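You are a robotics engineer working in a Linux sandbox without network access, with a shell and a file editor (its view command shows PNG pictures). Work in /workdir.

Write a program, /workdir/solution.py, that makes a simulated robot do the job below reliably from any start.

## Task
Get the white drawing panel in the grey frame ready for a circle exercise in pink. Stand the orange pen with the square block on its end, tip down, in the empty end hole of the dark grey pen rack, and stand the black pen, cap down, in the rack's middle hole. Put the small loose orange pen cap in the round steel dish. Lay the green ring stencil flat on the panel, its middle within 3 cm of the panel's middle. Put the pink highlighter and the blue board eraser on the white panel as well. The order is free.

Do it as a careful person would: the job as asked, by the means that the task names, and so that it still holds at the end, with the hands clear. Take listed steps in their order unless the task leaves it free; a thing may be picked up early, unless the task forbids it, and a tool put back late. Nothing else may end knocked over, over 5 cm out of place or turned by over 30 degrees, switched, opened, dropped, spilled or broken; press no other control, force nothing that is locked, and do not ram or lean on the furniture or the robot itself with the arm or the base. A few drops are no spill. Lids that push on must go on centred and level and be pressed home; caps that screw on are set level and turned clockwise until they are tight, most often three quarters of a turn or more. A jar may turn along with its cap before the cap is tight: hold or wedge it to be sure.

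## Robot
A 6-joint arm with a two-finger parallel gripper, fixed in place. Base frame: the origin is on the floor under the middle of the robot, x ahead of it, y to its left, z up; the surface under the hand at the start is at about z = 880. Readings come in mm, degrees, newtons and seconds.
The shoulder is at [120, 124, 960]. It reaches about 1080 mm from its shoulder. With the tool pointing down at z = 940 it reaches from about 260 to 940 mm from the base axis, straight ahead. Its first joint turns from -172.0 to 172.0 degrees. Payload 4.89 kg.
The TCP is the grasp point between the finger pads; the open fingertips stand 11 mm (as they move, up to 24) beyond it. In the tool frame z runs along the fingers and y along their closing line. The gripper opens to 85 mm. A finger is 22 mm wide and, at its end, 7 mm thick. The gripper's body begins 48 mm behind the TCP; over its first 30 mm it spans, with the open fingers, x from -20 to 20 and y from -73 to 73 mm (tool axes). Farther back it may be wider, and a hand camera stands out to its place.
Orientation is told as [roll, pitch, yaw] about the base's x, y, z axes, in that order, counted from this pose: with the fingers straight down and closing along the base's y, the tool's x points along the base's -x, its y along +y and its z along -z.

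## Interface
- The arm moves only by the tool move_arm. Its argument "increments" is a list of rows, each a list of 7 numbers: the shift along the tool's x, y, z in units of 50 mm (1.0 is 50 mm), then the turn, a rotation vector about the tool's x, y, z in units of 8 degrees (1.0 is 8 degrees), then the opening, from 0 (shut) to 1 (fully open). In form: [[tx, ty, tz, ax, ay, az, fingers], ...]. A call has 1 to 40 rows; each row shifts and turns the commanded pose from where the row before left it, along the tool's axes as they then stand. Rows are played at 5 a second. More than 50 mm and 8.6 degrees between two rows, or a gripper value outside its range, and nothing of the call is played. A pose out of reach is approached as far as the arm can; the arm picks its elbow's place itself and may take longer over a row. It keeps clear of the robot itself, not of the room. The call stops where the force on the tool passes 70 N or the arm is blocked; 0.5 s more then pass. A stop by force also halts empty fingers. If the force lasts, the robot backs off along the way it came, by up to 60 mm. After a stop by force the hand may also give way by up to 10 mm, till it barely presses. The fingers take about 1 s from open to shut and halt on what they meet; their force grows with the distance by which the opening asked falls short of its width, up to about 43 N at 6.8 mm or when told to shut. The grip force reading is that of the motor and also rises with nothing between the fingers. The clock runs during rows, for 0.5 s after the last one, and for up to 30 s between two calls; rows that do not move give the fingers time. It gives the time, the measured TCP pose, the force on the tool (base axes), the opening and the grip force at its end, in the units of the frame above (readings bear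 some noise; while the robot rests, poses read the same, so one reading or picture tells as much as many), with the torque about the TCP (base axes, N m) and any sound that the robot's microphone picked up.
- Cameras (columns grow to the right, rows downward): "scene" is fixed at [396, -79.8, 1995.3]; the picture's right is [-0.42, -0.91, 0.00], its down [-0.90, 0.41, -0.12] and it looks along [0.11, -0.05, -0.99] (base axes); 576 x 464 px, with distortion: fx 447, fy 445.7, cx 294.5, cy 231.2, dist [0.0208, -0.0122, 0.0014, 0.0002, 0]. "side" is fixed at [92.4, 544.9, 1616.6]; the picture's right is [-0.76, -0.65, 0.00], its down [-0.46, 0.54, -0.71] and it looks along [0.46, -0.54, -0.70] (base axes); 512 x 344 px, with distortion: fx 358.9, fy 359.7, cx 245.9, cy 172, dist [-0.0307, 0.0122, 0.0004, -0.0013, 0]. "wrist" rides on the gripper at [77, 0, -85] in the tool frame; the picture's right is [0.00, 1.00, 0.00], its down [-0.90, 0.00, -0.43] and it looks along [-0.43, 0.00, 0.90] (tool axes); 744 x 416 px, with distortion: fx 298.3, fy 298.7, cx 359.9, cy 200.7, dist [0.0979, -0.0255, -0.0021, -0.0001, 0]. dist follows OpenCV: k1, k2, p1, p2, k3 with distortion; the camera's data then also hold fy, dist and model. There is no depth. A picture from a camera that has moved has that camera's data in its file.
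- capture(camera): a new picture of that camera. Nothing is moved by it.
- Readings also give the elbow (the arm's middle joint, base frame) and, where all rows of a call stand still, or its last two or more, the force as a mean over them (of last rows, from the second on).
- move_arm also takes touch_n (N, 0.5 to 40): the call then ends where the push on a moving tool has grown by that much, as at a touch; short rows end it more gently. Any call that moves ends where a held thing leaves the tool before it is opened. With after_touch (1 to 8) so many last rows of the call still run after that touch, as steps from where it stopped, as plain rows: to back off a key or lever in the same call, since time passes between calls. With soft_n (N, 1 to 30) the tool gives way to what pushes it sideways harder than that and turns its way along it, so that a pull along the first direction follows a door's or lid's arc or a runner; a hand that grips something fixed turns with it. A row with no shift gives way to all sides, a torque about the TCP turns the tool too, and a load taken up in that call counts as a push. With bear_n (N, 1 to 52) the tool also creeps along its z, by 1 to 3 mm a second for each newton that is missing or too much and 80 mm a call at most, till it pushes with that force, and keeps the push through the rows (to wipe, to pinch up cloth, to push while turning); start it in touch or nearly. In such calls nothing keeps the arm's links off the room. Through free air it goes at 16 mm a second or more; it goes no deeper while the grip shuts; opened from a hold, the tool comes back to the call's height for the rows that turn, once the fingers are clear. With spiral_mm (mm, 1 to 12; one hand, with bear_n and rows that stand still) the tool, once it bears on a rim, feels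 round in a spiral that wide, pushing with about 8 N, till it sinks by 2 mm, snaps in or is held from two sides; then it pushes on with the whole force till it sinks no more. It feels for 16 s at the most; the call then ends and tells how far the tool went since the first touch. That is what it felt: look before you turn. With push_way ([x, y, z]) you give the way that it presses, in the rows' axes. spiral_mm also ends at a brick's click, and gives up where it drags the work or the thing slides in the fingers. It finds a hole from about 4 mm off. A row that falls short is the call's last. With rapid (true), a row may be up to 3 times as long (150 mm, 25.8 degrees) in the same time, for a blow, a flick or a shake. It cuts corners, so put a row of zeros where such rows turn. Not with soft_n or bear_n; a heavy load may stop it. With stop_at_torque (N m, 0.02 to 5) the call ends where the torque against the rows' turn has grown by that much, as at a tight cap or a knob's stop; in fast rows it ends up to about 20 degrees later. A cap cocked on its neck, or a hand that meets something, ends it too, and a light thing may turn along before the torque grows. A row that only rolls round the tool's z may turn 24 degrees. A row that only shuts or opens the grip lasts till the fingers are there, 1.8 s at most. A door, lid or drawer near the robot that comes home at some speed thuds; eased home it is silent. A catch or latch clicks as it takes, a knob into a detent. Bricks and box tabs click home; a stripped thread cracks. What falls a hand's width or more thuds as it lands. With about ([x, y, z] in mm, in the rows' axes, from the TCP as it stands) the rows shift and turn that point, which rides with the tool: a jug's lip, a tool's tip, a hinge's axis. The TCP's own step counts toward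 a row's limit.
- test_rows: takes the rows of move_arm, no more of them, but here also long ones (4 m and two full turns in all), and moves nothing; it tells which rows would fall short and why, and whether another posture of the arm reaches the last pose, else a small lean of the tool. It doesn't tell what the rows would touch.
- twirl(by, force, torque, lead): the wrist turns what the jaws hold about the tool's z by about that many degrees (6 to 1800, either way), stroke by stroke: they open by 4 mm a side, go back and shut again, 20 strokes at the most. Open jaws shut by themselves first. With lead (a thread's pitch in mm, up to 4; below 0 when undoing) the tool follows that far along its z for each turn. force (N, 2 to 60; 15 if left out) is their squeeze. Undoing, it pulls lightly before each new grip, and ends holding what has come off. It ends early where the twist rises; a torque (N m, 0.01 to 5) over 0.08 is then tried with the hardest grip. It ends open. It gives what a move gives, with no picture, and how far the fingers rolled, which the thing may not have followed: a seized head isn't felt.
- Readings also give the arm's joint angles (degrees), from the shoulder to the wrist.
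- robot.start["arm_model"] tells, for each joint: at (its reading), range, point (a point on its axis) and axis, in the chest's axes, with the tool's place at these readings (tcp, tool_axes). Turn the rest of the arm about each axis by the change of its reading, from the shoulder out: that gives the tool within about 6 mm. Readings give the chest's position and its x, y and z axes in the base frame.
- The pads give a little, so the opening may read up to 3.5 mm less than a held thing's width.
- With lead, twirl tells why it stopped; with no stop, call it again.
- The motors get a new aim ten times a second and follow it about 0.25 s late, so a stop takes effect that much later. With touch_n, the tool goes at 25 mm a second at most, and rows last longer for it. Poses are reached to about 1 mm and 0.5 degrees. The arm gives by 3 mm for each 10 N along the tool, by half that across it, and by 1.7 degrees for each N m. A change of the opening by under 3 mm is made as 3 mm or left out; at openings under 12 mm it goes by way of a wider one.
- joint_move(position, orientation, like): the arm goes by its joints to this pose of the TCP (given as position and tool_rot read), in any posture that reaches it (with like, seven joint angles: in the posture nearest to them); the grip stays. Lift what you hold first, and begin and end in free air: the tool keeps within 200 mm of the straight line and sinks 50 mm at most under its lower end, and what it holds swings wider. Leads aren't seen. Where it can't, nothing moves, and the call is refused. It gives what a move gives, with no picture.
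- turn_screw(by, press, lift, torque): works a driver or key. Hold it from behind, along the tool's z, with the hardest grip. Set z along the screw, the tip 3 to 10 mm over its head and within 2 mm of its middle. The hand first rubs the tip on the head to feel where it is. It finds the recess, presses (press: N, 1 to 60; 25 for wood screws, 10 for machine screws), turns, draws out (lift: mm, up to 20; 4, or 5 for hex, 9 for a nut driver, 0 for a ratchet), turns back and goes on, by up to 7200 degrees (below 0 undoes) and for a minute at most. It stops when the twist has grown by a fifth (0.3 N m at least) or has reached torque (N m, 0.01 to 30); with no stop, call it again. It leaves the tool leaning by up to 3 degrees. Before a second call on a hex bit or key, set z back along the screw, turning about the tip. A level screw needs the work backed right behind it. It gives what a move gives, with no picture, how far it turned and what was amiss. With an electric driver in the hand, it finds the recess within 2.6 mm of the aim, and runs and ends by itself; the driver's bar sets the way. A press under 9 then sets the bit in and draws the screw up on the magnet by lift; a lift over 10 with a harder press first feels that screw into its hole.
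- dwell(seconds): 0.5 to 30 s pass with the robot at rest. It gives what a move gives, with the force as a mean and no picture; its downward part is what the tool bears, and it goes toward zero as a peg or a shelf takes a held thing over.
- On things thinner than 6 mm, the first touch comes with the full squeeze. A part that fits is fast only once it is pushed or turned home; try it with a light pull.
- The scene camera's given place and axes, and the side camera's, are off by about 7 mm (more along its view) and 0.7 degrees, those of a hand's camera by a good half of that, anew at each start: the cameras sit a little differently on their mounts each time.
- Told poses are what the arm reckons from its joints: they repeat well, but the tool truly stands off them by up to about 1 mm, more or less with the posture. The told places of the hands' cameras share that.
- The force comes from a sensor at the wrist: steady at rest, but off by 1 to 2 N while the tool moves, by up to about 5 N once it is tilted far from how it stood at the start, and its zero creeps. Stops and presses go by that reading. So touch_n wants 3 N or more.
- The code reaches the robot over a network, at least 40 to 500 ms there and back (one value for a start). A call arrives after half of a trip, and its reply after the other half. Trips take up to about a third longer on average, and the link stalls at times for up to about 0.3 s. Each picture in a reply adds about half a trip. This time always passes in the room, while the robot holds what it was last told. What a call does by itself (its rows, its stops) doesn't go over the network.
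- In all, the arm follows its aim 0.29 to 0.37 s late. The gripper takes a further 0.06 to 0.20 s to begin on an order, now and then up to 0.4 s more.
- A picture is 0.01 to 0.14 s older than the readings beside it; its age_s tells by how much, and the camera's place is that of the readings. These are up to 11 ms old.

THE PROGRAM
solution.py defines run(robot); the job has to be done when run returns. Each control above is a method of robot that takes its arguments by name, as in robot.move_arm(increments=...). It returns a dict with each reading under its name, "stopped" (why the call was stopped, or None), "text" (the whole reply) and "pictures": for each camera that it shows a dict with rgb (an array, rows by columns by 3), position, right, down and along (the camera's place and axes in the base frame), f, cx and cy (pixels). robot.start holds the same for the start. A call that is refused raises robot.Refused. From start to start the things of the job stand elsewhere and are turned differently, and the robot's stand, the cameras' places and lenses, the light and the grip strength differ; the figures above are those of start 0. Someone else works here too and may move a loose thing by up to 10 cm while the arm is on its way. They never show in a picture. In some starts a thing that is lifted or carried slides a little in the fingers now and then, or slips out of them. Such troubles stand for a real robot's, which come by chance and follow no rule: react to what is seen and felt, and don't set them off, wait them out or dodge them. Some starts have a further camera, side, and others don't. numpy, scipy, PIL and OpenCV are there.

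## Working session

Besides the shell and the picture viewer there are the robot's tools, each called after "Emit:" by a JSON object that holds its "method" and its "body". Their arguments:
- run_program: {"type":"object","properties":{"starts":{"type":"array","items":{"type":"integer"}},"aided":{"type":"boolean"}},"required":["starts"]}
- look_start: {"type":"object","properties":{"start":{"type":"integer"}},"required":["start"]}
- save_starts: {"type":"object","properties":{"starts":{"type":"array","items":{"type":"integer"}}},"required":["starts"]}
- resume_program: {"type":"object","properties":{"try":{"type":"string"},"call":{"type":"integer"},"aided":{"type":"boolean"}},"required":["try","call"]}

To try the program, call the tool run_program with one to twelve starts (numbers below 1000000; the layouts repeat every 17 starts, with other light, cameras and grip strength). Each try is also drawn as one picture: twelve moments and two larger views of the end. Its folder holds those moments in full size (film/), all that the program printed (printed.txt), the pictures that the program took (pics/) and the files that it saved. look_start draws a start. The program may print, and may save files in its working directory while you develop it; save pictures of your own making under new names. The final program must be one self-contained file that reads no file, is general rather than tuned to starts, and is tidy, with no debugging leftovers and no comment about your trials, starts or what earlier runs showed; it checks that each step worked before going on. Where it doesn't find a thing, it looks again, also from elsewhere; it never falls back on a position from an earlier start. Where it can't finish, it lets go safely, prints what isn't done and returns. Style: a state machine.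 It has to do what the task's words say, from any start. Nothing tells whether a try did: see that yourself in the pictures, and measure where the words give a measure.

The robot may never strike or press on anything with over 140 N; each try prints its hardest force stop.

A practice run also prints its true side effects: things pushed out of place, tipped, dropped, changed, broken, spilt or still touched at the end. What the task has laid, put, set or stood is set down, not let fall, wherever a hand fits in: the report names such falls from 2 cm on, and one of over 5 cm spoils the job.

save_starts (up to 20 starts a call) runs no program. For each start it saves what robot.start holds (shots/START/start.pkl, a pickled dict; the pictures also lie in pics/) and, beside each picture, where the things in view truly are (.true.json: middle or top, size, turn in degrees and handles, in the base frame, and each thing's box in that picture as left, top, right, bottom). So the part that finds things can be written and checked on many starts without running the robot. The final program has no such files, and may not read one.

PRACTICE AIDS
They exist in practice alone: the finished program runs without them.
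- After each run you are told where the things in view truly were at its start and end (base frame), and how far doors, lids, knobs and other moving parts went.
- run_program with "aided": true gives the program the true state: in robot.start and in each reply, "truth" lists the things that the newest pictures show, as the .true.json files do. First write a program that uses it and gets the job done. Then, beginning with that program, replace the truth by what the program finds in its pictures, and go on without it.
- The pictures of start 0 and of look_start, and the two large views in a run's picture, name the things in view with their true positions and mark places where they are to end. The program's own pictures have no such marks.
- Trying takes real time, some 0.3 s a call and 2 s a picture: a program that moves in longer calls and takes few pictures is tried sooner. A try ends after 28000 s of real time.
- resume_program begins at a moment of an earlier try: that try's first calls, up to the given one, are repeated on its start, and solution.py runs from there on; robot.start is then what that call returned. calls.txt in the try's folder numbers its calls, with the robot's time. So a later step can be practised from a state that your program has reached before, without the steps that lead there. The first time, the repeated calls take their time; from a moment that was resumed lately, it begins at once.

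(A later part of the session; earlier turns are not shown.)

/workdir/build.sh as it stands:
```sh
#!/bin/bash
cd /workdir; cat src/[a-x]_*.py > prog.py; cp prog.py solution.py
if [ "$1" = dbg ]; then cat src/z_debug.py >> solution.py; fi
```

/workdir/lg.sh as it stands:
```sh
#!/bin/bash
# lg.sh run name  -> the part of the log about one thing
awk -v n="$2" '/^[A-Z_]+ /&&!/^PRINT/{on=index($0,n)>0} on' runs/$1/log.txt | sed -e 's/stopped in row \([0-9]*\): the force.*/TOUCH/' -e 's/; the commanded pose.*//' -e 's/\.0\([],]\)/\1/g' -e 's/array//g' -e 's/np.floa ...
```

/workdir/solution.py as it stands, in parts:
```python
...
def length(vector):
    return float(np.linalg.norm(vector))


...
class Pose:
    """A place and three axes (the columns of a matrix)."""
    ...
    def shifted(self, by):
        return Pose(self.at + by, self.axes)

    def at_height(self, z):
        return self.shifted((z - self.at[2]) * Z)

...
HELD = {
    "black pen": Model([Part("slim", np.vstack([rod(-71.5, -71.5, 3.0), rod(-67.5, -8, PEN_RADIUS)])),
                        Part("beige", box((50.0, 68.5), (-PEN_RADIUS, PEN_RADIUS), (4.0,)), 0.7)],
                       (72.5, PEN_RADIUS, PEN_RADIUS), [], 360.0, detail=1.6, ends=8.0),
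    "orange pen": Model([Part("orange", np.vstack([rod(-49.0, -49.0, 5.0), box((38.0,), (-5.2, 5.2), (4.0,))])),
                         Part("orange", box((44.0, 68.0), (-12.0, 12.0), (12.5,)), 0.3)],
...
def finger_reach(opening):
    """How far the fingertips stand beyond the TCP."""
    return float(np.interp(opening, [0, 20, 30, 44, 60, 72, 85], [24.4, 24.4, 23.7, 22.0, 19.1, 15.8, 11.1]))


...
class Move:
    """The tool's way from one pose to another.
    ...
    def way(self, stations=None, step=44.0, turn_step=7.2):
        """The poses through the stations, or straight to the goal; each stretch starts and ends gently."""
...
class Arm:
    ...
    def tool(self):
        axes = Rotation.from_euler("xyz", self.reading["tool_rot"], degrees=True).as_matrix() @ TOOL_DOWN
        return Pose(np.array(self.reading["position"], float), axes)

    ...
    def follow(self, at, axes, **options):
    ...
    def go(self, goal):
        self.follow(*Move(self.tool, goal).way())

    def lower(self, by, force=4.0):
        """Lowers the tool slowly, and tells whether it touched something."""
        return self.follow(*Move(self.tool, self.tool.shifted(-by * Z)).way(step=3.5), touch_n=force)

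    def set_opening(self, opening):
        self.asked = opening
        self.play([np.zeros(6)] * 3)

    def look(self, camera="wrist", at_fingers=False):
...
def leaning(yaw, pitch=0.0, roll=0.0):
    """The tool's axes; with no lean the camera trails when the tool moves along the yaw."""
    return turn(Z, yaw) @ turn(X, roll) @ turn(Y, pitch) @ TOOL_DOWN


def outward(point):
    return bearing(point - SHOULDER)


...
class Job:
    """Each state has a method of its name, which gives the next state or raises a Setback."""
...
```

```bash
cd /workdir && ./lg.sh 019_start12 " ring" | awk '/^REACH/{print ""} /plan/{p=$0} /^REACH/{print p} /TOUCH/{print} /^GRASP/{getline; print} /^CARRY/{getline; print} /true-est/{s=$0} /^REACH/{print s}' | cut -c1-150 | head -130
```

```text
plan 0.5s (([ 442.5, -485.2,  894.2]), ([   0.,    0., -100.]), 0, 'goal', ([801.8,  22.9, 884.4]), 32)
search ring r=130 0.2s [(0.98, [443, -485, 879], 0)] true-est [0.5 0.2 1.6]
mv t=385.8 n=17 touch [443, -485.4, 892] [0.1, -0.1, -59.8] F[0.1, 0.5, 1.7] o=82.4/82 g=0.6 TOUCH
mv t=388.4 n=3 [442.9, -485.4, 895.8] [0, -0.2, -59.8] F[0, -1.1, 9.7] o=72.0/68 g=20.6  
mv t=390.1 n=33 [439.2, -452.7, 913.2] [0, 0, -57.1] F[0.2, 0.1, 0.5] o=67.6/68 g=0.0 stopped in row 4: the held thing left the tool

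plan 0.5s (([ 446.4, -481. ,  894.2]), ([   0.,    0., -100.]), 0, 'goal', ([801.8,  22.9, 884.4]), 34)
search ring r=130 0.2s [(0.98, [446, -481, 879], 0)] true-est [ 0.6 -0.   1.6]
mv t=412.6 n=17 touch [445.9, -481.3, 892.1] [-0.1, 0.2, -59.6] F[-0.1, 0.2, 2] o=82.4/82 g=0.7 TOUCH
mv t=415.1 n=3 [446.3, -481.3, 895.9] [0, -0.1, -59.9] F[-0.4, 1.6, 10.1] o=72.0/68 g=20.5  
mv t=416.9 n=35 [429.7, -440.4, 912.9] [0, -0.2, -60.1] F[0.5, -0.2, 0.3] o=68.0/68 g=0.0 stopped in row 5: the held thing left the tool

plan 0.4s (([ 449.6, -474.4,  894.2]), ([   0.,    0., -100.]), 0, 'goal', ([801.8,  22.9, 884.4]), 34)
search ring r=130 0.2s [(0.98, [450, -474, 879], 0)] true-est [0.4 0.4 1.6]
mv t=438.9 n=17 touch [449.7, -474.3, 892.1] [0, 0, -59.7] F[-0.2, 0.2, 2] o=82.4/82 g=0.4 TOUCH
mv t=445.3 n=3 [449.5, -474.7, 895.7] [0, -0.1, -59.6] F[-0.3, 1.6, 8] o=72.0/68 g=6.0  
mv t=453.2 n=35 [801, 23.7, 912.3] [-0.1, 0.1, 0.4] F[-0.3, 0.4, 0.9] o=68.8/68 g=0.1 stopped in row 35: the held thing left the tool

plan 0.2s (([758.3,  10.4, 899.2]), ([   0.,    0., -100.]), 0, 'goal', ([801.8,  22.9, 884.4]), 6)
search ring r=130 0.2s [(0.99, [758, 10, 884], 0)] true-est [-0.3  1.6  1.6]
mv t=474.3 n=17 touch [758.9, 10.3, 897.1] [-0.1, -0.1, 0.3] F[0.3, 0.2, 2.4] o=82.0/82 g=0.4 TOUCH
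mv t=476.9 n=3 [759.5, 10.7, 901] [0, 0, 0.3] F[-1.3, 0.6, 9] o=71.2/68 g=21.0  
mv t=479.3 n=7 [801.6, 23.7, 912.8] [0.2, 0, 0.3] F[-0.2, -0.1, 0.7] o=71.2/68 g=20.6  
mv t=481.6 n=10 touch [802.3, 23.5, 901.3] [0.1, 0, 0.3] F[0.6, 0.1, 1.9] o=71.2/68 g=20.6 TOUCH

plan 0.2s (([758.3,  10.4, 899.2]), ([   0.,    0., -100.]), 0, 'goal', ([801.8,  22.9, 884.4]), 6)
search ring r=224 0.2s [(0.98, [802, 23, 884], 0)] true-est [-0.6  1.   1.6]
mv t=537.8 n=17 touch [802.5, 23.5, 896.3] [0, 0.1, 0.5] F[0.2, 0.2, 2.4] o=84.0/82 g=0.5 TOUCH
mv t=540.4 n=3 [802.5, 23.4, 900.9] [0, -0.3, 0.5] F[1.5, 0.4, 9.8] o=71.2/68 g=21.6  

plan 0.3s (([680.7,  26.7, 904.2]), ([   0.,    0., -100.]), 0, 'goal', ([801.8,  22.9, 884.4]), 16)
search ring r=130 0.3s [(0.96, [681, 27, 886], 0)] true-est [-0.7  1.3  1.9]
mv t=565.0 n=17 touch [681.6, 26, 901.7] [-0.2, 0.3, 30.2] F[0.5, 0.8, 2.6] o=82.8/82 g=1.0 TOUCH
mv t=566.9 n=3 [681.5, 24.5, 905.3] [-1.1, 0.1, 30.2] F[2, -2.6, 9.5] o=70.8/68 g=4.7  
mv t=571.2 n=17 [800.6, 23.2, 912] [0.3, 0.2, 0.5] F[-0.7, 0.2, 1] o=68.8/68 g=0.0  

plan 0.3s (([682.9,  27.3, 904.2]), ([   0.,    0., -100.]), 0, 'goal', ([801.8,  22.9, 884.4]), 16)
search ring r=130 0.2s [(0.96, [683, 27, 887], 0)] true-est [-0.9  1.7  2.5]
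mv t=596.1 n=17 touch [683.3, 26.8, 901.9] [-0.1, 0, 30.1] F[-0.7, 1.4, 2.6] o=82.4/82 g=0.1 TOUCH
mv t=598.1 n=3 [684.2, 25.1, 905.3] [-0.9, -0.1, 30.1] F[1.9, -2.6, 8.6] o=70.4/68 g=4.1  
mv t=602.5 n=17 [800.6, 23.2, 912.1] [-0.2, 0.4, 0.7] F[-0.3, 0.4, 0.5] o=68.4/68 g=0.1  

plan 0.5s (([684. ,  28. , 904.2]), ([   0.,    0., -100.]), 0, 'goal', ([801.8,  22.9, 884.4]), 16)
search ring r=130 0.3s [(0.96, [684, 28, 887], 0)] true-est [-1.   1.   2.5]
mv t=627.9 n=17 touch [684.9, 27.5, 901.7] [-0.1, -0.3, 30.3] F[-0.1, 0.7, 1.7] o=82.4/82 g=0.0 TOUCH
mv t=629.9 n=3 [686.1, 26, 905.6] [-0.9, -0.3, 30.3] F[1.7, -1.9, 7.5] o=70.0/68 g=3.8  

plan 0.5s (([684.3,  27.7, 904.2]), ([   0.,    0., -100.]), 0, 'goal', ([801.8,  22.9, 884.4]), 16)
search ring r=130 0.3s [(0.96, [684, 28, 887], 0)] true-est [-1.3  1.3  2.5]
mv t=653.5 n=17 touch [684.6, 27.4, 901.9] [-0.1, 0.1, 30.4] F[-0.3, 1.3, 1.8] o=82.4/82 g=0.3 TOUCH
mv t=655.5 n=3 [685.6, 25.7, 905.4] [-0.9, 0, 30.4] F[1.3, -2, 8.4] o=70.4/68 g=4.1  
mv t=659.8 n=17 [801, 23, 912.6] [0.2, -0.1, 0.4] F[-0.3, 0, 0.6] o=68.4/68 g=0.0  

plan 0.4s (([691.6,  28.6, 904.2]), ([   0.,    0., -100.]), 0, 'goal', ([801.8,  22.9, 884.4]), 16)
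search ring r=130 0.3s [(0.95, [685, 29, 887], -1)] true-est [0.4 1.4 2.5]
mv t=685.1 n=17 touch [691.8, 28.4, 901.9] [-0.1, 0.1, 0.5] F[0.2, -0.4, 1.5] o=82.4/82 g=0.9 TOUCH
mv t=686.9 n=3 [692.3, 28.3, 906] [0, -0.1, 0.4] F[-0.2, 0.1, 8.5] o=70.8/68 g=4.9  
mv t=688.5 n=17 [678.7, 16.7, 912.9] [0, 0, 0.5] F[0.6, 0.7, 0.2] o=68.4/68 g=0.0 stopped in row 4: the held thing left the tool

plan 0.3s (([684.8,  27.6, 904.2]), ([   0.,    0., -100.]), 0, 'goal', ([801.8,  22.9, 884.4]), 16)
search ring r=130 0.2s [(0.96, [685, 28, 887], 0)] true-est [-0.8  1.4  2.5]
mv t=710.7 n=17 touch [685.9, 27.9, 901.7] [-0.1, 0, 30.4] F[0.3, 1.4, 2.1] o=82.4/82 g=0.7 TOUCH
mv t=712.7 n=3 [686.6, 26.7, 905.7] [-0.8, -0.1, 30.4] F[1.2, -2.1, 7.1] o=70.4/68 g=3.8  
mv t=717.0 n=17 [801.5, 22.8, 912.4] [-0.2, -0.1, 0.2] F[0, 0.7, 0.4] o=68.4/68 g=0.0  

plan 0.4s (([685.3,  28.5, 904.2]), ([   0.,    0., -100.]), 0, 'goal', ([801.8,  22.9, 884.4]), 16)
search ring r=130 0.3s [(0.95, [685, 29, 887], 0)] true-est [-0.3  1.5  2. ]
mv t=742.0 n=17 touch [685.5, 28.1, 902] [0, -0.2, 0.6] F[0.1, 1, 1.4] o=82.4/82 g=0.2 TOUCH
mv t=748.3 n=3 [685.6, 28.3, 905.9] [0, -0.2, 0.2] F[0.8, 0.6, 8.7] o=70.8/68 g=4.3  
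mv t=749.8 n=17 [672, 16.1, 913.1] [0.1, 0, 0.1] F[0.2, 0.1, 0.1] o=68.4/68 g=0.1 stopped in row 4: the held thing left the tool

plan 0.5s (([684.8,  27.7, 904.2]), ([   0.,    0., -100.]), 0, 'goal', ([801.8,  22.9, 884.4]), 16)
search ring r=130 0.3s [(0.97, [685, 28, 887], 0)] true-est [-0.8  1.3  2.5]
mv t=772.2 n=17 touch [685.1, 27.7, 901.5] [-0.5, -0.1, 30.1] F[0.4, 0.6, 1.2] o=82.4/82 g=0.5 TOUCH
mv t=774.4 n=3 [686, 26.4, 905] [-1.1, -0.2, 30.1] F[0.3, -2.4, 8.9] o=70.8/68 g=4.4  
mv t=778.8 n=17 [801.8, 23.1, 912.3] [0.4, -0.1, 0.7] F[-0.6, 0.7, 0.6] o=68.8/68 g=0.0  

plan 0.5s (([685.2,  28.4, 904.2]), ([   0.,    0., -100.]), 0, 'goal', ([801.8,  22.9, 884.4]), 16)
search ring r=130 0.3s [(0.95, [685, 28, 887], 0)] true-est [-0.2  0.6  2. ]
mv t=803.2 n=17 touch [685.1, 28.9, 902.1] [0, 0.2, 0.4] F[0, 1, 1.7] o=82.4/82 g=0.5 TOUCH
mv t=809.7 n=3 [685.5, 28.9, 905.8] [0, -0.1, 0.4] F[-0.9, 1, 7.9] o=70.8/68 g=4.0  
mv t=811.3 n=17 [672.1, 15.6, 912.8] [0, 0.1, 0.4] F[0.4, 1.1, 0.5] o=69.2/68 g=0.1 stopped in row 4: the held thing left the tool

plan 0.3s (([685.2,  27.6, 904.2]), ([   0.,    0., -100.]), 0, 'goal', ([801.8,  22.9, 884.4]), 16)
search ring r=130 0.2s [(0.94, [685, 28, 887], 0)] true-est [-0.2  1.4  2. ]
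mv t=832.6 n=17 touch [685.9, 27.3, 902] [0, -0.3, 0.2] F[0.1, 0.9, 1.9] o=82.0/82 g=0.1 TOUCH
mv t=839.0 n=3 [686.1, 27, 905.9] [0, -0.5, 0.2] F[-1.2, 0.9, 8.7] o=71.2/68 g=5.6  
mv t=842.8 n=17 [793.5, 19.4, 912.1] [0, 0.4, 0.2] F[-0.2, 0.4, 0.2] o=68.0/68 g=0.1 stopped in row 15: the held thing left the tool

plan 0.2s (([730.8,  -3.4, 904.2]), ([   0.,    0., -100.]), 0, 'goal', ([801.8,  22.9, 884.4]), 9)
search ring r=130 0.2s [(0.99, [731, -3, 888], 180)] true-est [-0.8  1.4  2. ]
mv t=864.8 n=17 touch [730.4, -3.1, 901.7] [0.3, 0.1, 30.2] F[-0.1, 0.5, 1.3] o=82.4/82 g=0.1 TOUCH
mv t=866.9 n=3 [729.8, -1.7, 905.5] [0.9, 0, 30.2] F[-1.2, 4, 9] o=70.4/68 g=4.3  
mv t=867.8 n=10 [730.1, -3.9, 906.8] [0.1, 0.3, 30.6] F[-0.1, 1.6, 1.1] o=68.8/68 g=0.7 stopped in row 1: the held thing left the tool

plan 0.1s (([731.3,  -5. , 904.2]), ([   0.,    0., -100.]), 0, 'goal', ([801.8,  22.9, 884.4]), 9)
search ring r=130 0.2s [(1, [731, -5, 888], 176)] true-est [-0.3  1.   2. ]
mv t=891.1 n=17 touch [731.3, -4.5, 901.6] [-0.4, -0.1, -29.7] F[0.2, 1.2, 1.8] o=82.4/82 g=0.4 TOUCH
mv t=892.8 n=3 [731.1, -6.4, 905.8] [-0.5, 0, -29.7] F[-2.3, -2.3, 8.1] o=70.4/68 g=4.3  
mv t=895.8 n=10 [802.1, 22.5, 913.2] [0.3, 0, 0.4] F[-0.4, 0.3, 0.2] o=68.4/68 g=0.0  

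plan 0.1s (([738.7,  -4.3, 899.2]), ([   0.,    0., -100.]), 0, 'goal', ([801.8,  22.9, 884.4]), 7)
search ring r=130 0.2s [(0.99, [732, -4, 888], -173)] true-est [0.3 0.4 2. ]
mv t=919.6 n=17 touch [738.5, -4.4, 897.1] [0.1, 0, 0.4] F[0.2, 1.4, 1.7] o=82.4/82 g=0.1 TOUCH
mv t=922.1 n=3 [739.1, -4.7, 900.9] [0, -0.2, 0.4] F[-2.4, -0.5, 9.1] o=71.6/68 g=20.5  
mv t=924.7 n=8 [809.4, 23.1, 912.7] [0, -0.1, 0.4] F[-0.5, 0.6, 0.4] o=71.6/68 g=20.4  
mv t=926.9 n=10 touch [809.2, 23.2, 901] [0, -0.1, 0.4] F[-0.1, 0.2, 1.3] o=71.6/68 g=21.0 TOUCH

plan 0.1s (([738.7,  -4.3, 899.2]), ([   0.,    0., -100.]), 0, 'goal', ([801.8,  22.9, 884.4]), 7)
search ring r=224 0.2s [(0.98, [803, 22, 884], 0)] true-est [-0.6  0.5  1.6]
mv t=948.1 n=17 touch [802.7, 22.1, 896.6] [0, 0.2, 0.5] F[0.4, 0.5, 1.5] o=84.0/82 g=0.2 TOUCH
mv t=950.2 n=3 [803.3, 22.5, 900.9] [-0.1, 0.1, 0] F[-1.8, 0.7, 9.4] o=71.6/68 g=21.6  

plan 0.2s (([692.7,  12.5, 904.2]), ([   0.,    0., -100.]), 0, 'goal', ([801.8,  22.9, 884.4]), 8)
search ring r=130 0.2s [(0.97, [693, 12, 888], 0)] true-est [-0.7  1.5  2.8]
mv t=972.6 n=17 touch [692.6, 12.3, 901.5] [0.2, 0, 0] F[-0.3, 1.6, 2.3] o=84.0/82 g=0.8 TOUCH
mv t=975.4 n=3 [692.7, 12, 906.1] [0, -0.1, -0.1] F[0.2, -0.8, 11.4] o=71.6/68 g=20.6  
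mv t=978.1 n=9 [801.3, 23.8, 912.4] [0, -0.1, 0.4] F[-0.3, 0.9, 0] o=71.6/68 g=20.3  
mv t=980.3 n=10 touch [801.6, 24, 901.8] [0, -0.1, 0.4] F[0.2, 0.7, 1.6] o=71.6/68 g=19.6 TOUCH

plan 0.2s (([692.7,  12.5, 904.2]), ([   0.,    0., -100.]), 0, 'goal', ([801.8,  22.9, 884.4]), 8)
search ring r=224 0.2s [(0.98, [801, 24, 884], 0)] true-est [-0.5  1.   1.6]
mv t=1001.2 n=17 touch [801.4, 24.2, 898.8] [0, -0.2, 0.3] F[0.4, 1.2, 4.2] o=77.2/82 g=0.1 TOUCH
mv t=1004.0 n=3 [801.4, 23.5, 900.9] [0, -0.6, 0.3] F[1.2, 1.4, 10.5] o=71.6/68 g=20.9  

plan 0.4s (([699.5,  31.4, 904.2]), ([   0.,    0., -100.]), 0, 'goal', ([801.8,  22.9, 884.4]), 15)
search ring r=130 0.3s [(0.96, [700, 31, 889], 0)] true-est [0.5 0.6 1.6]
mv t=1027.8 n=17 touch [699.8, 31.4, 901.3] [0, -0.2, 0] F[0, 1.4, 2.1] o=84.0/82 g=0.7 TOUCH
mv t=1030.6 n=3 [700.3, 31.1, 905.9] [0, -0.4, -0.1] F[-2.2, 1, 11.4] o=71.2/68 g=20.8  
```

```bash
cd /workdir && cat > ex_ring2.py <<'E'

def run(robot):
    job = Job(robot); arm = job.arm
    LOG = open("log.txt", "w")
    def say(*a): LOG.write(" ".join(map(str, a)) + "\n"); LOG.flush()
    def where():
        arm.look()
        t = [t for t in arm.reading["truth"] if t["name"] == "circle stencil"]
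        return (np.array(t[0]["centre"]), t[0]["tilt"]) if t else (None, None)
    T = {t["name"]: t for t in robot.start["truth"]}
    ring = np.array(T["circle stencil"]["centre"]); home = ring.copy()
    yaw = outward(ring)
    rng = np.random.default_rng(1)
    arm.go(Pose(ring + 250 * Z, leaning(yaw)))
    for rep in range(REPS):
      for name, opening, squeeze, unload, step in VARIANTS:
        y = yaw + rng.uniform(-25, 25)
        arm.go(Pose(home * (1, 1, 0) + (0, -40, 1080), leaning(y)))
        r, _ = where()
        if r is None: say("gone"); return
        ring = r
        axes = leaning(y); at = ring + np.append(rng.normal(0, 1, 2), 0)
        arm.set_opening(opening)
        arm.go(Pose(at, axes).at_height(880 + finger_reach(opening) + 8))
        arm.lower(20)
        z0 = arm.tool.at[2]
        if unload: arm.go(arm.tool.shifted(unload * Z))
        try: arm.set_opening(squeeze)
        except Setback: say("LOST at grasp", name); continue
        d = arm.reading; info = f"{name:10s} z={z0:.1f}/{arm.tool.at[2]:.1f} o={d['opening']} g={d['grasp_force']} Fz={d['contact_force'][2]}"
        t0 = d["time"]; res = "held"
        try:
            arm.follow(*Move(arm.tool, arm.tool.shifted(17 * Z)).way(step=step))
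            info += f" up: o={arm.opening} g={arm.reading['grasp_force']}"
            top = arm.tool.at[2]
            st = [home + (15, -90, 0), home] * 2
            poses = [arm.tool] + [Pose(t, leaning(y + 15 * (-1) ** k)).at_height(top) for k, t in enumerate(st)]
            ways = [Move(a, b).way(step=32) for a, b in zip(poses, poses[1:])]
            arm.follow(np.concatenate([w[0] for w in ways]), np.concatenate([w[1] for w in ways]))
            info += f" end: o={arm.opening} g={arm.reading['grasp_force']}"
            r, tilt = where(); res = "held" if r is not None and r[2] > 886 else "NOT HELD"
            if r is not None: info += f" ringz={r[2] - (arm.tool.at[2] - finger_reach(arm.opening)):.1f} tilt={tilt}"
            arm.lower(30)
        except Setback as e:
            res = f"LOST after {arm.reading['time'] - t0:.1f}s"
        say(res, info)
        arm.set_opening(opening)
        arm.go(arm.tool.at_height(1000))

REPS = 6
VARIANTS = [("fast", 82, 68, 0, 32), ("slow", 82, 68, 0, 2), ("unload", 82, 68, 3.0, 32), ("light71", 82, 71, 0, 32),
            ("in38", 22, 38, 0, 32), ("in43", 22, 43, 0, 32), ("dia64", 82, 65.5, 0, 32)]
E
./build.sh; cat ex_ring2.py >> solution.py
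```

```text
(no output)
```

Emit:
{"method": "run_program", "body": {"starts": [0,12], "aided": true}}

```text
start 0: the program crashed; ended at 542 s after 266 calls; force stops 1, the hardest at 70 N; side effects: stencil was dropped, not set down; circle stencil was let fall 18 cm into its place; picture: runs/020_start0/film.png
truly, at the start (base frame, mm): pen middle [809.0, 167.0, 894.0], turned 107.0 degrees; pen rack first hole top [540.0, -166.0, 886.0], turned -90.0 degrees; worn pen middle [432.0, -22.0, 886.0], turned -90.0 degrees; pen cap middle [540.0, 69.0, 893.0], turned -90.0 degrees; steel parts dish middle [440.0, 237.0, 901.0], turned -44.0 degrees; circle stencil middle [397.0, -478.0, 881.0], turned 43.0 degrees; white drawing panel top [798.0, 74.0, 885.0], turned -90.0 degrees; highlighter middle [857.0, -358.0, 888.0], turned 56.0 degrees; board eraser middle [674.0, -170.0, 894.0], turned 165.0 degrees; pen middle [540.0, -208.0, 961.0], turned -86.0 degrees; pen middle [540.0, -292.0, 961.0], turned -88.0 degrees; pen rack middle [540.0, -250.0, 914.0], turned -90.0 degrees; pen middle [540.0, -334.0, 961.0], turned -93.0 degrees; pen cap middle [369.0, -23.0, 885.0], turned -90.0 degrees; white drawing panel middle [798.0, 67.0, 884.0], turned -90.0 degrees; drawing frame middle [800.0, 75.0, 883.0], turned -90.0 degrees
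truly, at the end (base frame, mm): pen middle [809.0, 167.0, 894.0], turned 107.0 degrees; pen rack first hole top [540.0, -166.0, 886.0], turned -90.0 degrees; worn pen middle [432.0, -22.0, 886.0], turned -90.0 degrees; pen cap middle [540.0, 69.0, 893.0], turned -90.0 degrees; steel parts dish middle [440.0, 237.0, 901.0], turned -44.0 degrees; circle stencil middle [425.0, -493.0, 881.0], turned -24.0 degrees; white drawing panel top [798.0, 74.0, 885.0], turned -90.0 degrees; highlighter middle [857.0, -358.0, 888.0], turned 56.0 degrees; board eraser middle [674.0, -170.0, 894.0], turned 165.0 degrees; pen middle [540.0, -334.0, 961.0], turned -93.0 degrees; emergency stop middle [340.0, -620.0, 785.0], slid to 0.0 (shut 0.0, open 8.0); pen middle [540.0, -292.0, 961.0], turned -88.0 degrees; light knob middle [355.0, -320.0, 785.0], turned to 90.0 degrees (shut 0.0, open 90.0); ruler middle [672.0, -578.0, 882.0], turned -88.0 degrees; pen rack middle [540.0, -250.0, 914.0], turned -90.0 degrees; pen middle [540.0, -208.0, 961.0], turned -86.0 degrees
truly, parts that move: emergency stop slides from 0 (shut) to 8 (open) mm: 0 at the start, 0 to 0 on the way, 0 at the end; light knob turns from 0 (shut) to 90 (open) degrees: 90 at the start, 90 to 90 on the way, 90 at the end; main switch turns from 0 (shut) to 90 (open) degrees: 90 at the start, 90 to 90 on the way, 90 at the end
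Traceback (most recent call last):
  File "solution.py", line 1596, in run
    arm.go(Pose(at, axes).at_height(880 + finger_reach(opening) + 8))
    ~~~~~~^^^^^^^^^^^^^^^^^^^^^^^^^^^^^^^^^^^^^^^^^^^^^^^^^^^^^^^^^^^
  File "solution.py", line 943, in go
    self.follow(*Move(self.tool, goal).way())
    ~~~~~~~~~~~^^^^^^^^^^^^^^^^^^^^^^^^^^^^^^
  File "solution.py", line 936, in follow
    if self.play((steps + [np.zeros(6)] * 2)[:40], **options):
       ~~~~~~~~~^^^^^^^^^^^^^^^^^^^^^^^^^^^^^^^^^^^^^^^^^^^^^
  File "solution.py", line 924, in play
    raise Setback(stopped)
<run_path>.Setback: stopped in row 3: the held thing left the tool; the commanded pose is now the measured one

start 12: the program ran to its end; ended at 1016 s after 462 calls; force stops 0; side effects: none; picture: runs/020_start12/film.png
truly, at the start (base frame, mm): pen middle [809.0, 117.0, 894.0], turned 107.0 degrees; pen rack first hole top [540.0, -216.0, 886.0], turned -90.0 degrees; worn pen middle [432.0, -72.0, 886.0], turned -90.0 degrees; pen cap middle [540.0, 19.0, 893.0], turned -90.0 degrees; steel parts dish middle [412.0, 252.0, 901.0], turned -122.0 degrees; circle stencil middle [443.0, -485.0, 881.0], turned 44.0 degrees; white drawing panel top [798.0, 24.0, 885.0], turned -90.0 degrees; highlighter middle [703.0, -372.0, 888.0], turned 14.0 degrees; board eraser middle [883.0, -311.0, 894.0], turned 65.0 degrees; pen middle [540.0, -258.0, 961.0], turned -86.0 degrees; pen middle [540.0, -342.0, 961.0], turned -88.0 degrees; pen middle [540.0, -384.0, 961.0], turned -93.0 degrees; pen rack middle [540.0, -300.0, 914.0], turned -90.0 degrees; pen cap middle [369.0, -73.0, 885.0], turned -90.0 degrees; main switch middle [356.0, -270.0, 785.0], turned to 90.0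 degrees (shut 0.0, open 90.0)
truly, at the end (base frame, mm): pen middle [809.0, 117.0, 894.0], turned 107.0 degrees; pen rack first hole top [540.0, -216.0, 886.0], turned -90.0 degrees; worn pen middle [432.0, -72.0, 886.0], turned -90.0 degrees; pen cap middle [540.0, 19.0, 893.0], turned -90.0 degrees; steel parts dish middle [412.0, 252.0, 901.0], turned -122.0 degrees; circle stencil middle [442.0, -482.0, 881.0], turned -90.0 degrees; white drawing panel top [798.0, 24.0, 885.0], turned -90.0 degrees; highlighter middle [703.0, -372.0, 888.0], turned 14.0 degrees; board eraser middle [883.0, -311.0, 894.0], turned 65.0 degrees; pen middle [540.0, -384.0, 961.0], turned -93.0 degrees; pen middle [540.0, -342.0, 961.0], turned -88.0 degrees; pen rack middle [540.0, -300.0, 914.0], turned -90.0 degrees; pen middle [540.0, -258.0, 961.0], turned -86.0 degrees; ruler middle [672.0, -628.0, 882.0], turned -88.0 degrees; emergency stop middle [340.0, -670.0, 785.0], slid to 0.0 (shut 0.0, open 8.0); main switch middle [356.0, -270.0, 785.0], turned to 90.0 degrees (shut 0.0, open 90.0)
truly, parts that move: main switch turns from 0 (shut) to 90 (open) degrees: 90 at the start, 90 to 90 on the way, 90 at the end; emergency stop slides from 0 (shut) to 8 (open) mm: 0 at the start, 0 to 0 on the way, 0 at the end
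```

```bash
cd /workdir; for r in runs/020*; do echo $r; sed -e 's/LOST after \([0-9.]*\)s/LOST@\1/' -e 's/NOT HELD/NOT/' $r/log.txt | sort -k2,2 -s | cut -c1-130; done
```

```text
runs/020_start0
LOST at grasp unload
LOST at grasp unload
LOST at grasp light71
held dia64      z=892.4/896.3 o=71.6 g=25.2 Fz=9.7 up: o=71.6 g=24.6 end: o=71.6 g=25.3 ringz=0.7 tilt=0
LOST@1.7 dia64      z=892.1/896.5 o=71.9 g=25.7 Fz=10.5
LOST@3.9 dia64      z=892.3/896.2 o=71.9 g=25.9 Fz=10.2 up: o=71.9 g=24.9
held fast       z=892.4/896.2 o=71.3 g=16.6 Fz=9.9 up: o=71.3 g=20.6 end: o=71.3 g=20.9 ringz=0.9 tilt=1
held fast       z=892.2/896.0 o=71.6 g=16.4 Fz=10.1 up: o=71.6 g=20.4 end: o=71.6 g=20.7 ringz=0.7 tilt=0
LOST@1.6 fast       z=892.2/896.3 o=71.9 g=16.9 Fz=9.6
LOST@1.2 fast       z=892.6/896.7 o=71.9 g=19.4 Fz=9.6
NOT in38       z=904.3/905.2 o=38.3 g=0.3 Fz=3.1 up: o=38.3 g=0.1 end: o=38.3 g=0.2 ringz=-18.5 tilt=0
NOT in38       z=904.2/905.6 o=37.7 g=0.1 Fz=3.7 up: o=37.7 g=0.0 end: o=37.7 g=0.0 ringz=-19.0 tilt=0
NOT in38       z=904.3/905.2 o=37.7 g=0.1 Fz=3.5 up: o=37.7 g=0.1 end: o=37.7 g=0.1 ringz=-18.2 tilt=0
NOT in43       z=904.2/904.6 o=43.2 g=0.1 Fz=2.0 up: o=43.2 g=0.1 end: o=43.2 g=0.0 ringz=-18.3 tilt=0
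NOT in43       z=904.4/904.9 o=42.9 g=0.3 Fz=2.6 up: o=42.9 g=0.0 end: o=42.9 g=0.1 ringz=-18.8 tilt=0
NOT in43       z=904.2/904.7 o=42.9 g=0.1 Fz=1.8 up: o=42.9 g=0.1 end: o=42.9 g=0.1 ringz=-18.3 tilt=0
held light71    z=892.2/895.8 o=71.9 g=9.3 Fz=9.7 up: o=71.9 g=8.0 end: o=71.9 g=8.1 ringz=1.0 tilt=0
LOST@1.2 light71    z=892.2/896.3 o=71.6 g=38.1 Fz=11.3
held light71    z=892.2/896.0 o=71.9 g=2.4 Fz=7.8 up: o=71.9 g=0.9 end: o=71.9 g=1.6 ringz=0.7 tilt=0
LOST@1.3 slow       z=892.1/897.5 o=66.1 g=5.8 Fz=14.0
LOST@1.5 slow       z=892.5/896.2 o=71.9 g=20.3 Fz=10.7
LOST@1.6 slow       z=892.2/896.1 o=71.9 g=20.3 Fz=9.5
held slow       z=891.9/896.1 o=71.6 g=16.7 Fz=8.8 up: o=71.6 g=20.8 end: o=71.6 g=20.8 ringz=1.5 tilt=1
held unload     z=892.5/896.1 o=71.6 g=16.7 Fz=3.7 up: o=71.6 g=20.9 end: o=71.6 g=20.8 ringz=0.8 tilt=0
LOST@4.7 unload     z=892.2/896.3 o=71.6 g=20.7 Fz=3.5 up: o=71.6 g=20.1
runs/020_start12
LOST@5.0 dia64      z=892.0/895.9 o=71.6 g=20.9 Fz=9.0 up: o=71.6 g=20.6
LOST@1.4 dia64      z=892.1/895.8 o=72.0 g=21.2 Fz=8.9
LOST@4.8 dia64      z=891.8/896.0 o=72.0 g=20.6 Fz=9.8 up: o=72.0 g=20.6
held dia64      z=891.8/895.9 o=72.0 g=21.5 Fz=9.7 up: o=72.0 g=21.4 end: o=72.0 g=21.1 ringz=1.0 tilt=0
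LOST@1.3 dia64      z=892.0/895.9 o=72.0 g=21.2 Fz=8.6
held dia64      z=892.0/895.9 o=71.6 g=20.9 Fz=9.2 up: o=71.6 g=20.8 end: o=71.6 g=21.0 ringz=1.0 tilt=0
LOST@1.2 fast       z=891.9/896.1 o=70.8 g=5.2 Fz=9.6
LOST@6.1 fast       z=892.4/896.0 o=71.6 g=20.6 Fz=7.0 up: o=71.6 g=20.1
held fast       z=892.0/895.9 o=71.6 g=20.9 Fz=9.7 up: o=71.6 g=20.5 end: o=71.6 g=20.4 ringz=1.4 tilt=1
held fast       z=891.9/895.7 o=71.6 g=6.0 Fz=8.4 up: o=71.6 g=5.6 end: o=71.6 g=5.7 ringz=0.9 tilt=0
LOST@1.4 fast       z=892.2/896.0 o=72.0 g=20.7 Fz=9.5
held fast       z=891.8/895.9 o=71.6 g=5.6 Fz=8.6 up: o=71.6 g=5.6 end: o=71.6 g=5.3 ringz=1.6 tilt=0
NOT in38       z=904.1/905.1 o=38.0 g=0.4 Fz=3.3 up: o=38.0 g=0.0 end: o=38.0 g=0.2 ringz=-18.1 tilt=0
NOT in38       z=904.1/905.1 o=37.6 g=0.1 Fz=3.1 up: o=37.6 g=0.0 end: o=37.6 g=0.1 ringz=-18.7 tilt=0
NOT in38       z=904.2/905.3 o=37.6 g=0.1 Fz=3.6 up: o=37.6 g=0.0 end: o=37.6 g=0.0 ringz=-18.2 tilt=0
NOT in38       z=904.0/905.1 o=38.0 g=0.0 Fz=3.3 up: o=38.4 g=0.0 end: o=38.4 g=0.0 ringz=-18.3 tilt=0
NOT in38       z=904.1/905.0 o=38.8 g=0.3 Fz=3.1 up: o=38.4 g=0.1 end: o=38.4 g=0.1 ringz=-18.2 tilt=0
NOT in38       z=903.9/905.1 o=38.0 g=0.1 Fz=3.1 up: o=38.0 g=0.1 end: o=38.0 g=0.0 ringz=-18.1 tilt=0
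NOT in43       z=904.0/904.5 o=43.2 g=0.0 Fz=2.5 up: o=43.2 g=0.1 end: o=43.2 g=0.0 ringz=-18.4 tilt=0
NOT in43       z=904.0/904.5 o=42.8 g=0.8 Fz=2.2 up: o=42.8 g=0.1 end: o=42.8 g=0.1 ringz=-18.6 tilt=0
NOT in43       z=904.0/904.5 o=42.8 g=0.0 Fz=2.5 up: o=42.8 g=0.1 end: o=42.8 g=0.1 ringz=-18.7 tilt=0
NOT in43       z=904.1/904.5 o=43.2 g=0.1 Fz=2.3 up: o=43.2 g=0.0 end: o=43.2 g=0.0 ringz=-18.8 tilt=0
NOT in43       z=904.2/904.6 o=43.6 g=0.1 Fz=2.0 up: o=43.6 g=0.1 end: o=43.6 g=0.0 ringz=-18.3 tilt=0
NOT in43       z=904.1/904.5 o=43.2 g=0.0 Fz=1.8 up: o=43.2 g=0.0 end: o=43.2 g=0.1 ringz=-18.2 tilt=0
LOST@1.2 light71    z=891.9/894.9 o=73.6 g=5.2 Fz=8.2
LOST@1.2 light71    z=892.0/895.3 o=72.8 g=3.6 Fz=7.4
LOST@1.2 light71    z=892.1/895.2 o=73.2 g=4.2 Fz=7.6
LOST@1.2 light71    z=892.0/895.2 o=73.2 g=3.2 Fz=7.1
LOST@1.1 light71    z=892.0/895.3 o=72.8 g=3.6 Fz=6.4
held light71    z=892.0/895.4 o=72.8 g=4.1 Fz=8.1 up: o=72.0 g=1.8 end: o=72.0 g=1.9 ringz=1.1 tilt=0
LOST@1.5 slow       z=892.0/895.9 o=72.0 g=19.8 Fz=9.8
LOST@1.8 slow       z=891.8/895.8 o=72.0 g=20.5 Fz=9.1
held slow       z=892.0/895.9 o=71.6 g=20.8 Fz=10.4 up: o=71.6 g=20.8 end: o=71.6 g=20.9 ringz=0.9 tilt=0
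held slow       z=892.1/895.8 o=71.6 g=21.3 Fz=9.7 up: o=71.6 g=20.1 end: o=71.6 g=20.6 ringz=0.8 tilt=0
held slow       z=891.8/895.7 o=72.0 g=6.0 Fz=8.5 up: o=72.0 g=6.3 end: o=72.0 g=5.7 ringz=1.3 tilt=0
held slow       z=892.3/895.8 o=71.6 g=21.0 Fz=9.8 up: o=71.6 g=20.7 end: o=71.6 g=21.0 ringz=1.6 tilt=0
held unload     z=891.7/896.0 o=71.6 g=21.2 Fz=3.1 up: o=71.6 g=20.6 end: o=71.6 g=20.9 ringz=1.2 tilt=0
LOST@1.3 unload     z=892.1/896.2 o=72.0 g=20.6 Fz=3.6
LOST@7.5 unload     z=891.7/895.8 o=71.6 g=21.4 Fz=2.9 up: o=71.6 g=21.1
LOST@1.2 unload     z=891.9/895.9 o=72.0 g=21.3 Fz=3.4
LOST@3.8 unload     z=891.9/896.1 o=72.0 g=21.0 Fz=2.7 up: o=72.0 g=20.9
held unload     z=891.8/896.0 o=71.6 g=21.3 Fz=3.0 up: o=71.6 g=20.3 end: o=71.6 g=20.3 ringz=0.8 tilt=0
```

```bash
cd /workdir && grep -n -i "70\b.*N\|force" runs/020_start0/calls.txt | grep -v "as was asked" | head -5; tail -12 runs/020_start0/calls.txt | cut -c1-200; cat > ex_ring3.py <<'E'

def run(robot):
    job = Job(robot); arm = job.arm
    LOG = open("log.txt", "w")
    def say(*a): LOG.write(" ".join(map(str, a)) + "\n"); LOG.flush()
    def where():
        arm.look()
        t = [t for t in arm.reading["truth"] if t["name"] == "circle stencil"]
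        return np.array(t[0]["centre"]) if t else None
    T = {t["name"]: t for t in robot.start["truth"]}
    ring = np.array(T["circle stencil"]["centre"]); home = ring.copy(); away = home + (15, -90, 0)
    yaw = outward(ring)
    rng = np.random.default_rng(2)
    arm.go(Pose(ring + 250 * Z, leaning(yaw)))
    for rep in range(REPS):
      for name, squeeze, unload in VARIANTS:
        y = yaw + rng.uniform(-25, 25)
        axes = leaning(y); at = ring + np.append(rng.normal(0, 1, 2), 0)
        arm.asked = 82
        arm.go(Pose(at, axes).at_height(880 + finger_reach(82) + 8))
        arm.lower(20)
        z0 = arm.tool.at[2]
        arm.go(arm.tool.shifted(unload * Z))
        res = ""; t0 = arm.reading["time"]; info = name
        st = [away, home] * 2 + [away] if length(ring - home) < length(ring - away) else [home, away] * 2 + [home]
        try:
            arm.set_opening(squeeze)
            d = arm.reading; info = f"{name:10s} z={z0:.1f}/{arm.tool.at[2]:.1f} o={d['opening']} g={d['grasp_force']} Fz={d['contact_force'][2]} dt={d['time']-t0:.1f}"
            t0 = d["time"]
            poses = [arm.tool] + [Pose(t, leaning(y + 15 * (-1) ** k)).at_height(913) for k, t in enumerate([arm.tool.at] + st)]
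            ways = [Move(a, b).way(step=32) for a, b in zip(poses, poses[1:])]
            arm.follow(np.concatenate([w[0] for w in ways]), np.concatenate([w[1] for w in ways]))
            info += f" end: o={arm.opening} g={arm.reading['grasp_force']}"
            arm.lower(30)
        except Setback as e:
            res = f"@{arm.reading['time'] - t0:.1f}"
        arm.set_opening(84)
        arm.go(Pose(home * (1, 1, 0) + (0, -40, 1060), leaning(y)))
        ring = where()
        if ring is None: say("gone"); return
        say(("held" if length(ring - st[-1]) < 6 else "LOST") + res, info)

REPS = 6
VARIANTS = [("a71.0u3", 71.0, 3.0), ("b71.0u3.6", 71.0, 3.6), ("c71.5u3.6", 71.5, 3.6), ("d70.5u3", 70.5, 3.0)]
E
./build.sh; cat ex_ring3.py >> solution.py
```

```text
255 521.6 s move_arm
256 524.5 s move_arm
257 527.0 s move_arm
258 527.3 s capture
259 529.6 s move_arm
260 532.1 s move_arm
261 533.9 s move_arm
262 535.8 s move_arm
263 538.3 s move_arm
264 538.6 s capture
265 540.7 s move_arm
266 541.9 s move_arm
```

Emit:
{"method": "run_program", "body": {"starts": [0,12,4], "aided": true}}

```text
start 0: the program crashed; ended at 292 s after 119 calls; force stops 0; side effects: none; picture: runs/021_start0/film.png
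truly, at the start (base frame, mm): pen middle [809.0, 167.0, 894.0], turned 107.0 degrees; pen rack first hole top [540.0, -166.0, 886.0], turned -90.0 degrees; worn pen middle [432.0, -22.0, 886.0], turned -90.0 degrees; pen cap middle [540.0, 69.0, 893.0], turned -90.0 degrees; steel parts dish middle [440.0, 237.0, 901.0], turned -44.0 degrees; circle stencil middle [397.0, -478.0, 881.0], turned 43.0 degrees; white drawing panel top [798.0, 74.0, 885.0], turned -90.0 degrees; highlighter middle [857.0, -358.0, 888.0], turned 56.0 degrees; board eraser middle [674.0, -170.0, 894.0], turned 165.0 degrees; pen middle [540.0, -208.0, 961.0], turned -86.0 degrees; pen middle [540.0, -292.0, 961.0], turned -88.0 degrees; pen rack middle [540.0, -250.0, 914.0], turned -90.0 degrees; pen middle [540.0, -334.0, 961.0], turned -93.0 degrees; pen cap middle [369.0, -23.0, 885.0], turned -90.0 degrees; white drawing panel middle [798.0, 67.0, 884.0], turned -90.0 degrees; drawing frame middle [800.0, 75.0, 883.0], turned -90.0 degrees
truly, at the end (base frame, mm): pen middle [809.0, 167.0, 894.0], turned 107.0 degrees; pen rack first hole top [540.0, -166.0, 886.0], turned -90.0 degrees; worn pen middle [432.0, -22.0, 886.0], turned -90.0 degrees; pen cap middle [540.0, 69.0, 893.0], turned -90.0 degrees; steel parts dish middle [440.0, 237.0, 901.0], turned -44.0 degrees; circle stencil middle [395.0, -480.0, 881.0], turned -73.0 degrees; white drawing panel top [798.0, 74.0, 885.0], turned -90.0 degrees; highlighter middle [857.0, -358.0, 888.0], turned 56.0 degrees; board eraser middle [674.0, -170.0, 894.0], turned 165.0 degrees; emergency stop middle [340.0, -620.0, 785.0], slid to 0.0 (shut 0.0, open 8.0); light knob middle [355.0, -320.0, 785.0], turned to 90.0 degrees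 (shut 0.0, open 90.0); pen middle [540.0, -334.0, 961.0], turned -93.0 degrees; pen middle [540.0, -292.0, 961.0], turned -88.0 degrees; pen rack middle [540.0, -250.0, 914.0], turned -90.0 degrees; main switch middle [356.0, -220.0, 785.0], turned to 90.0 degrees (shut 0.0, open 90.0); ruler middle [672.0, -578.0, 882.0], turned -88.0 degrees
truly, parts that move: emergency stop slides from 0 (shut) to 8 (open) mm: 0 at the start, 0 to 0 on the way, 0 at the end; light knob turns from 0 (shut) to 90 (open) degrees: 90 at the start, 90 to 90 on the way, 90 at the end; main switch turns from 0 (shut) to 90 (open) degrees: 90 at the start, 90 to 90 on the way, 90 at the end
Traceback (most recent call last):
  File "solution.py", line 1595, in run
    arm.go(arm.tool.shifted(unload * Z))
    ~~~~~~^^^^^^^^^^^^^^^^^^^^^^^^^^^^^^
  File "solution.py", line 943, in go
    self.follow(*Move(self.tool, goal).way())
    ~~~~~~~~~~~^^^^^^^^^^^^^^^^^^^^^^^^^^^^^^
  File "solution.py", line 936, in follow
    if self.play((steps + [np.zeros(6)] * 2)[:40], **options):
       ~~~~~~~~~^^^^^^^^^^^^^^^^^^^^^^^^^^^^^^^^^^^^^^^^^^^^^
  File "solution.py", line 924, in play
    raise Setback(stopped)
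<run_path>.Setback: stopped in row 4: the held thing left the tool; the commanded pose is now the measured one

start 12: the program ran to its end; ended at 651 s after 237 calls; force stops 0; side effects: none; picture: runs/021_start12/film.png
truly, at the start (base frame, mm): pen middle [809.0, 117.0, 894.0], turned 107.0 degrees; pen rack first hole top [540.0, -216.0, 886.0], turned -90.0 degrees; worn pen middle [432.0, -72.0, 886.0], turned -90.0 degrees; pen cap middle [540.0, 19.0, 893.0], turned -90.0 degrees; steel parts dish middle [412.0, 252.0, 901.0], turned -122.0 degrees; circle stencil middle [443.0, -485.0, 881.0], turned 44.0 degrees; white drawing panel top [798.0, 24.0, 885.0], turned -90.0 degrees; highlighter middle [703.0, -372.0, 888.0], turned 14.0 degrees; board eraser middle [883.0, -311.0, 894.0], turned 65.0 degrees; pen middle [540.0, -258.0, 961.0], turned -86.0 degrees; pen middle [540.0, -342.0, 961.0], turned -88.0 degrees; pen middle [540.0, -384.0, 961.0], turned -93.0 degrees; pen rack middle [540.0, -300.0, 914.0], turned -90.0 degrees; pen cap middle [369.0, -73.0, 885.0], turned -90.0 degrees; main switch middle [356.0, -270.0, 785.0], turned to 90.0 degrees (shut 0.0, open 90.0)
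truly, at the end (base frame, mm): pen middle [809.0, 117.0, 894.0], turned 107.0 degrees; pen rack first hole top [540.0, -216.0, 886.0], turned -90.0 degrees; worn pen middle [432.0, -72.0, 886.0], turned -90.0 degrees; pen rack third hole top [540.0, -300.0, 886.0], turned -90.0 degrees; pen cap middle [540.0, 19.0, 893.0], turned -90.0 degrees; steel parts dish middle [412.0, 252.0, 901.0], turned -122.0 degrees; circle stencil middle [458.0, -573.0, 881.0], turned -83.0 degrees; white drawing panel top [798.0, 24.0, 885.0], turned -90.0 degrees; highlighter middle [703.0, -372.0, 888.0], turned 14.0 degrees; board eraser middle [883.0, -311.0, 894.0], turned 65.0 degrees; pen middle [540.0, -384.0, 961.0], turned -93.0 degrees; pen middle [540.0, -342.0, 961.0], turned -88.0 degrees; pen rack middle [540.0, -300.0, 914.0], turned -90.0 degrees; pen middle [540.0, -258.0, 961.0], turned -86.0 degrees; ruler middle [672.0, -628.0, 882.0], turned -88.0 degrees; emergency stop middle [340.0, -670.0, 785.0], slid to 0.0 (shut 0.0, open 8.0)
truly, parts that move: main switch turns from 0 (shut) to 90 (open) degrees: 90 at the start, 90 to 90 on the way, 90 at the end; emergency stop slides from 0 (shut) to 8 (open) mm: 0 at the start, 0 to 0 on the way, 0 at the end

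start 4: the program ran to its end; ended at 576 s after 223 calls; force stops 0; side effects: none; picture: runs/021_start4/film.png
truly, at the start (base frame, mm): pen middle [809.0, 167.0, 894.0], turned 107.0 degrees; pen rack first hole top [540.0, -166.0, 886.0], turned -90.0 degrees; worn pen middle [432.0, -22.0, 886.0], turned -90.0 degrees; pen cap middle [540.0, 69.0, 893.0], turned -90.0 degrees; steel parts dish middle [517.0, 317.0, 901.0], turned -115.0 degrees; circle stencil middle [491.0, -573.0, 881.0], turned -55.0 degrees; white drawing panel top [798.0, 74.0, 885.0], turned -90.0 degrees; highlighter middle [813.0, -209.0, 888.0], turned -32.0 degrees; board eraser middle [770.0, -321.0, 894.0], turned -67.0 degrees; pen middle [540.0, -208.0, 961.0], turned -86.0 degrees; pen middle [540.0, -292.0, 961.0], turned -88.0 degrees; pen rack middle [540.0, -250.0, 914.0], turned -90.0 degrees; pen cap middle [369.0, -23.0, 885.0], turned -90.0 degrees; pen middle [540.0, -334.0, 961.0], turned -93.0 degrees; white drawing panel middle [798.0, 67.0, 884.0], turned -90.0 degrees; drawing frame middle [800.0, 75.0, 883.0], turned -90.0 degrees
truly, at the end (base frame, mm): pen middle [809.0, 167.0, 894.0], turned 107.0 degrees; pen rack first hole top [540.0, -166.0, 886.0], turned -90.0 degrees; worn pen middle [432.0, -22.0, 886.0], turned -90.0 degrees; pen cap middle [540.0, 69.0, 893.0], turned -90.0 degrees; steel parts dish middle [517.0, 317.0, 901.0], turned -115.0 degrees; circle stencil middle [505.0, -662.0, 881.0], turned 113.0 degrees; white drawing panel top [798.0, 74.0, 885.0], turned -90.0 degrees; highlighter middle [813.0, -209.0, 888.0], turned -32.0 degrees; board eraser middle [770.0, -321.0, 894.0], turned -67.0 degrees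; ruler middle [672.0, -578.0, 882.0], turned -88.0 degrees; pen middle [540.0, -334.0, 961.0], turned -93.0 degrees; pen middle [540.0, -292.0, 961.0], turned -88.0 degrees; wand switch middle [818.0, -627.0, 903.0], slid to 0.0 (shut 0.0, open 8.0); loop wand middle [818.0, -594.0, 890.0], turned 90.0 degrees; pen rack middle [540.0, -250.0, 914.0], turned -90.0 degrees; pen middle [540.0, -208.0, 961.0], turned -86.0 degrees
truly, parts that move: wand switch slides from 0 (shut) to 8 (open) mm: 0 at the start, 0 to 0 on the way, 0 at the end
```

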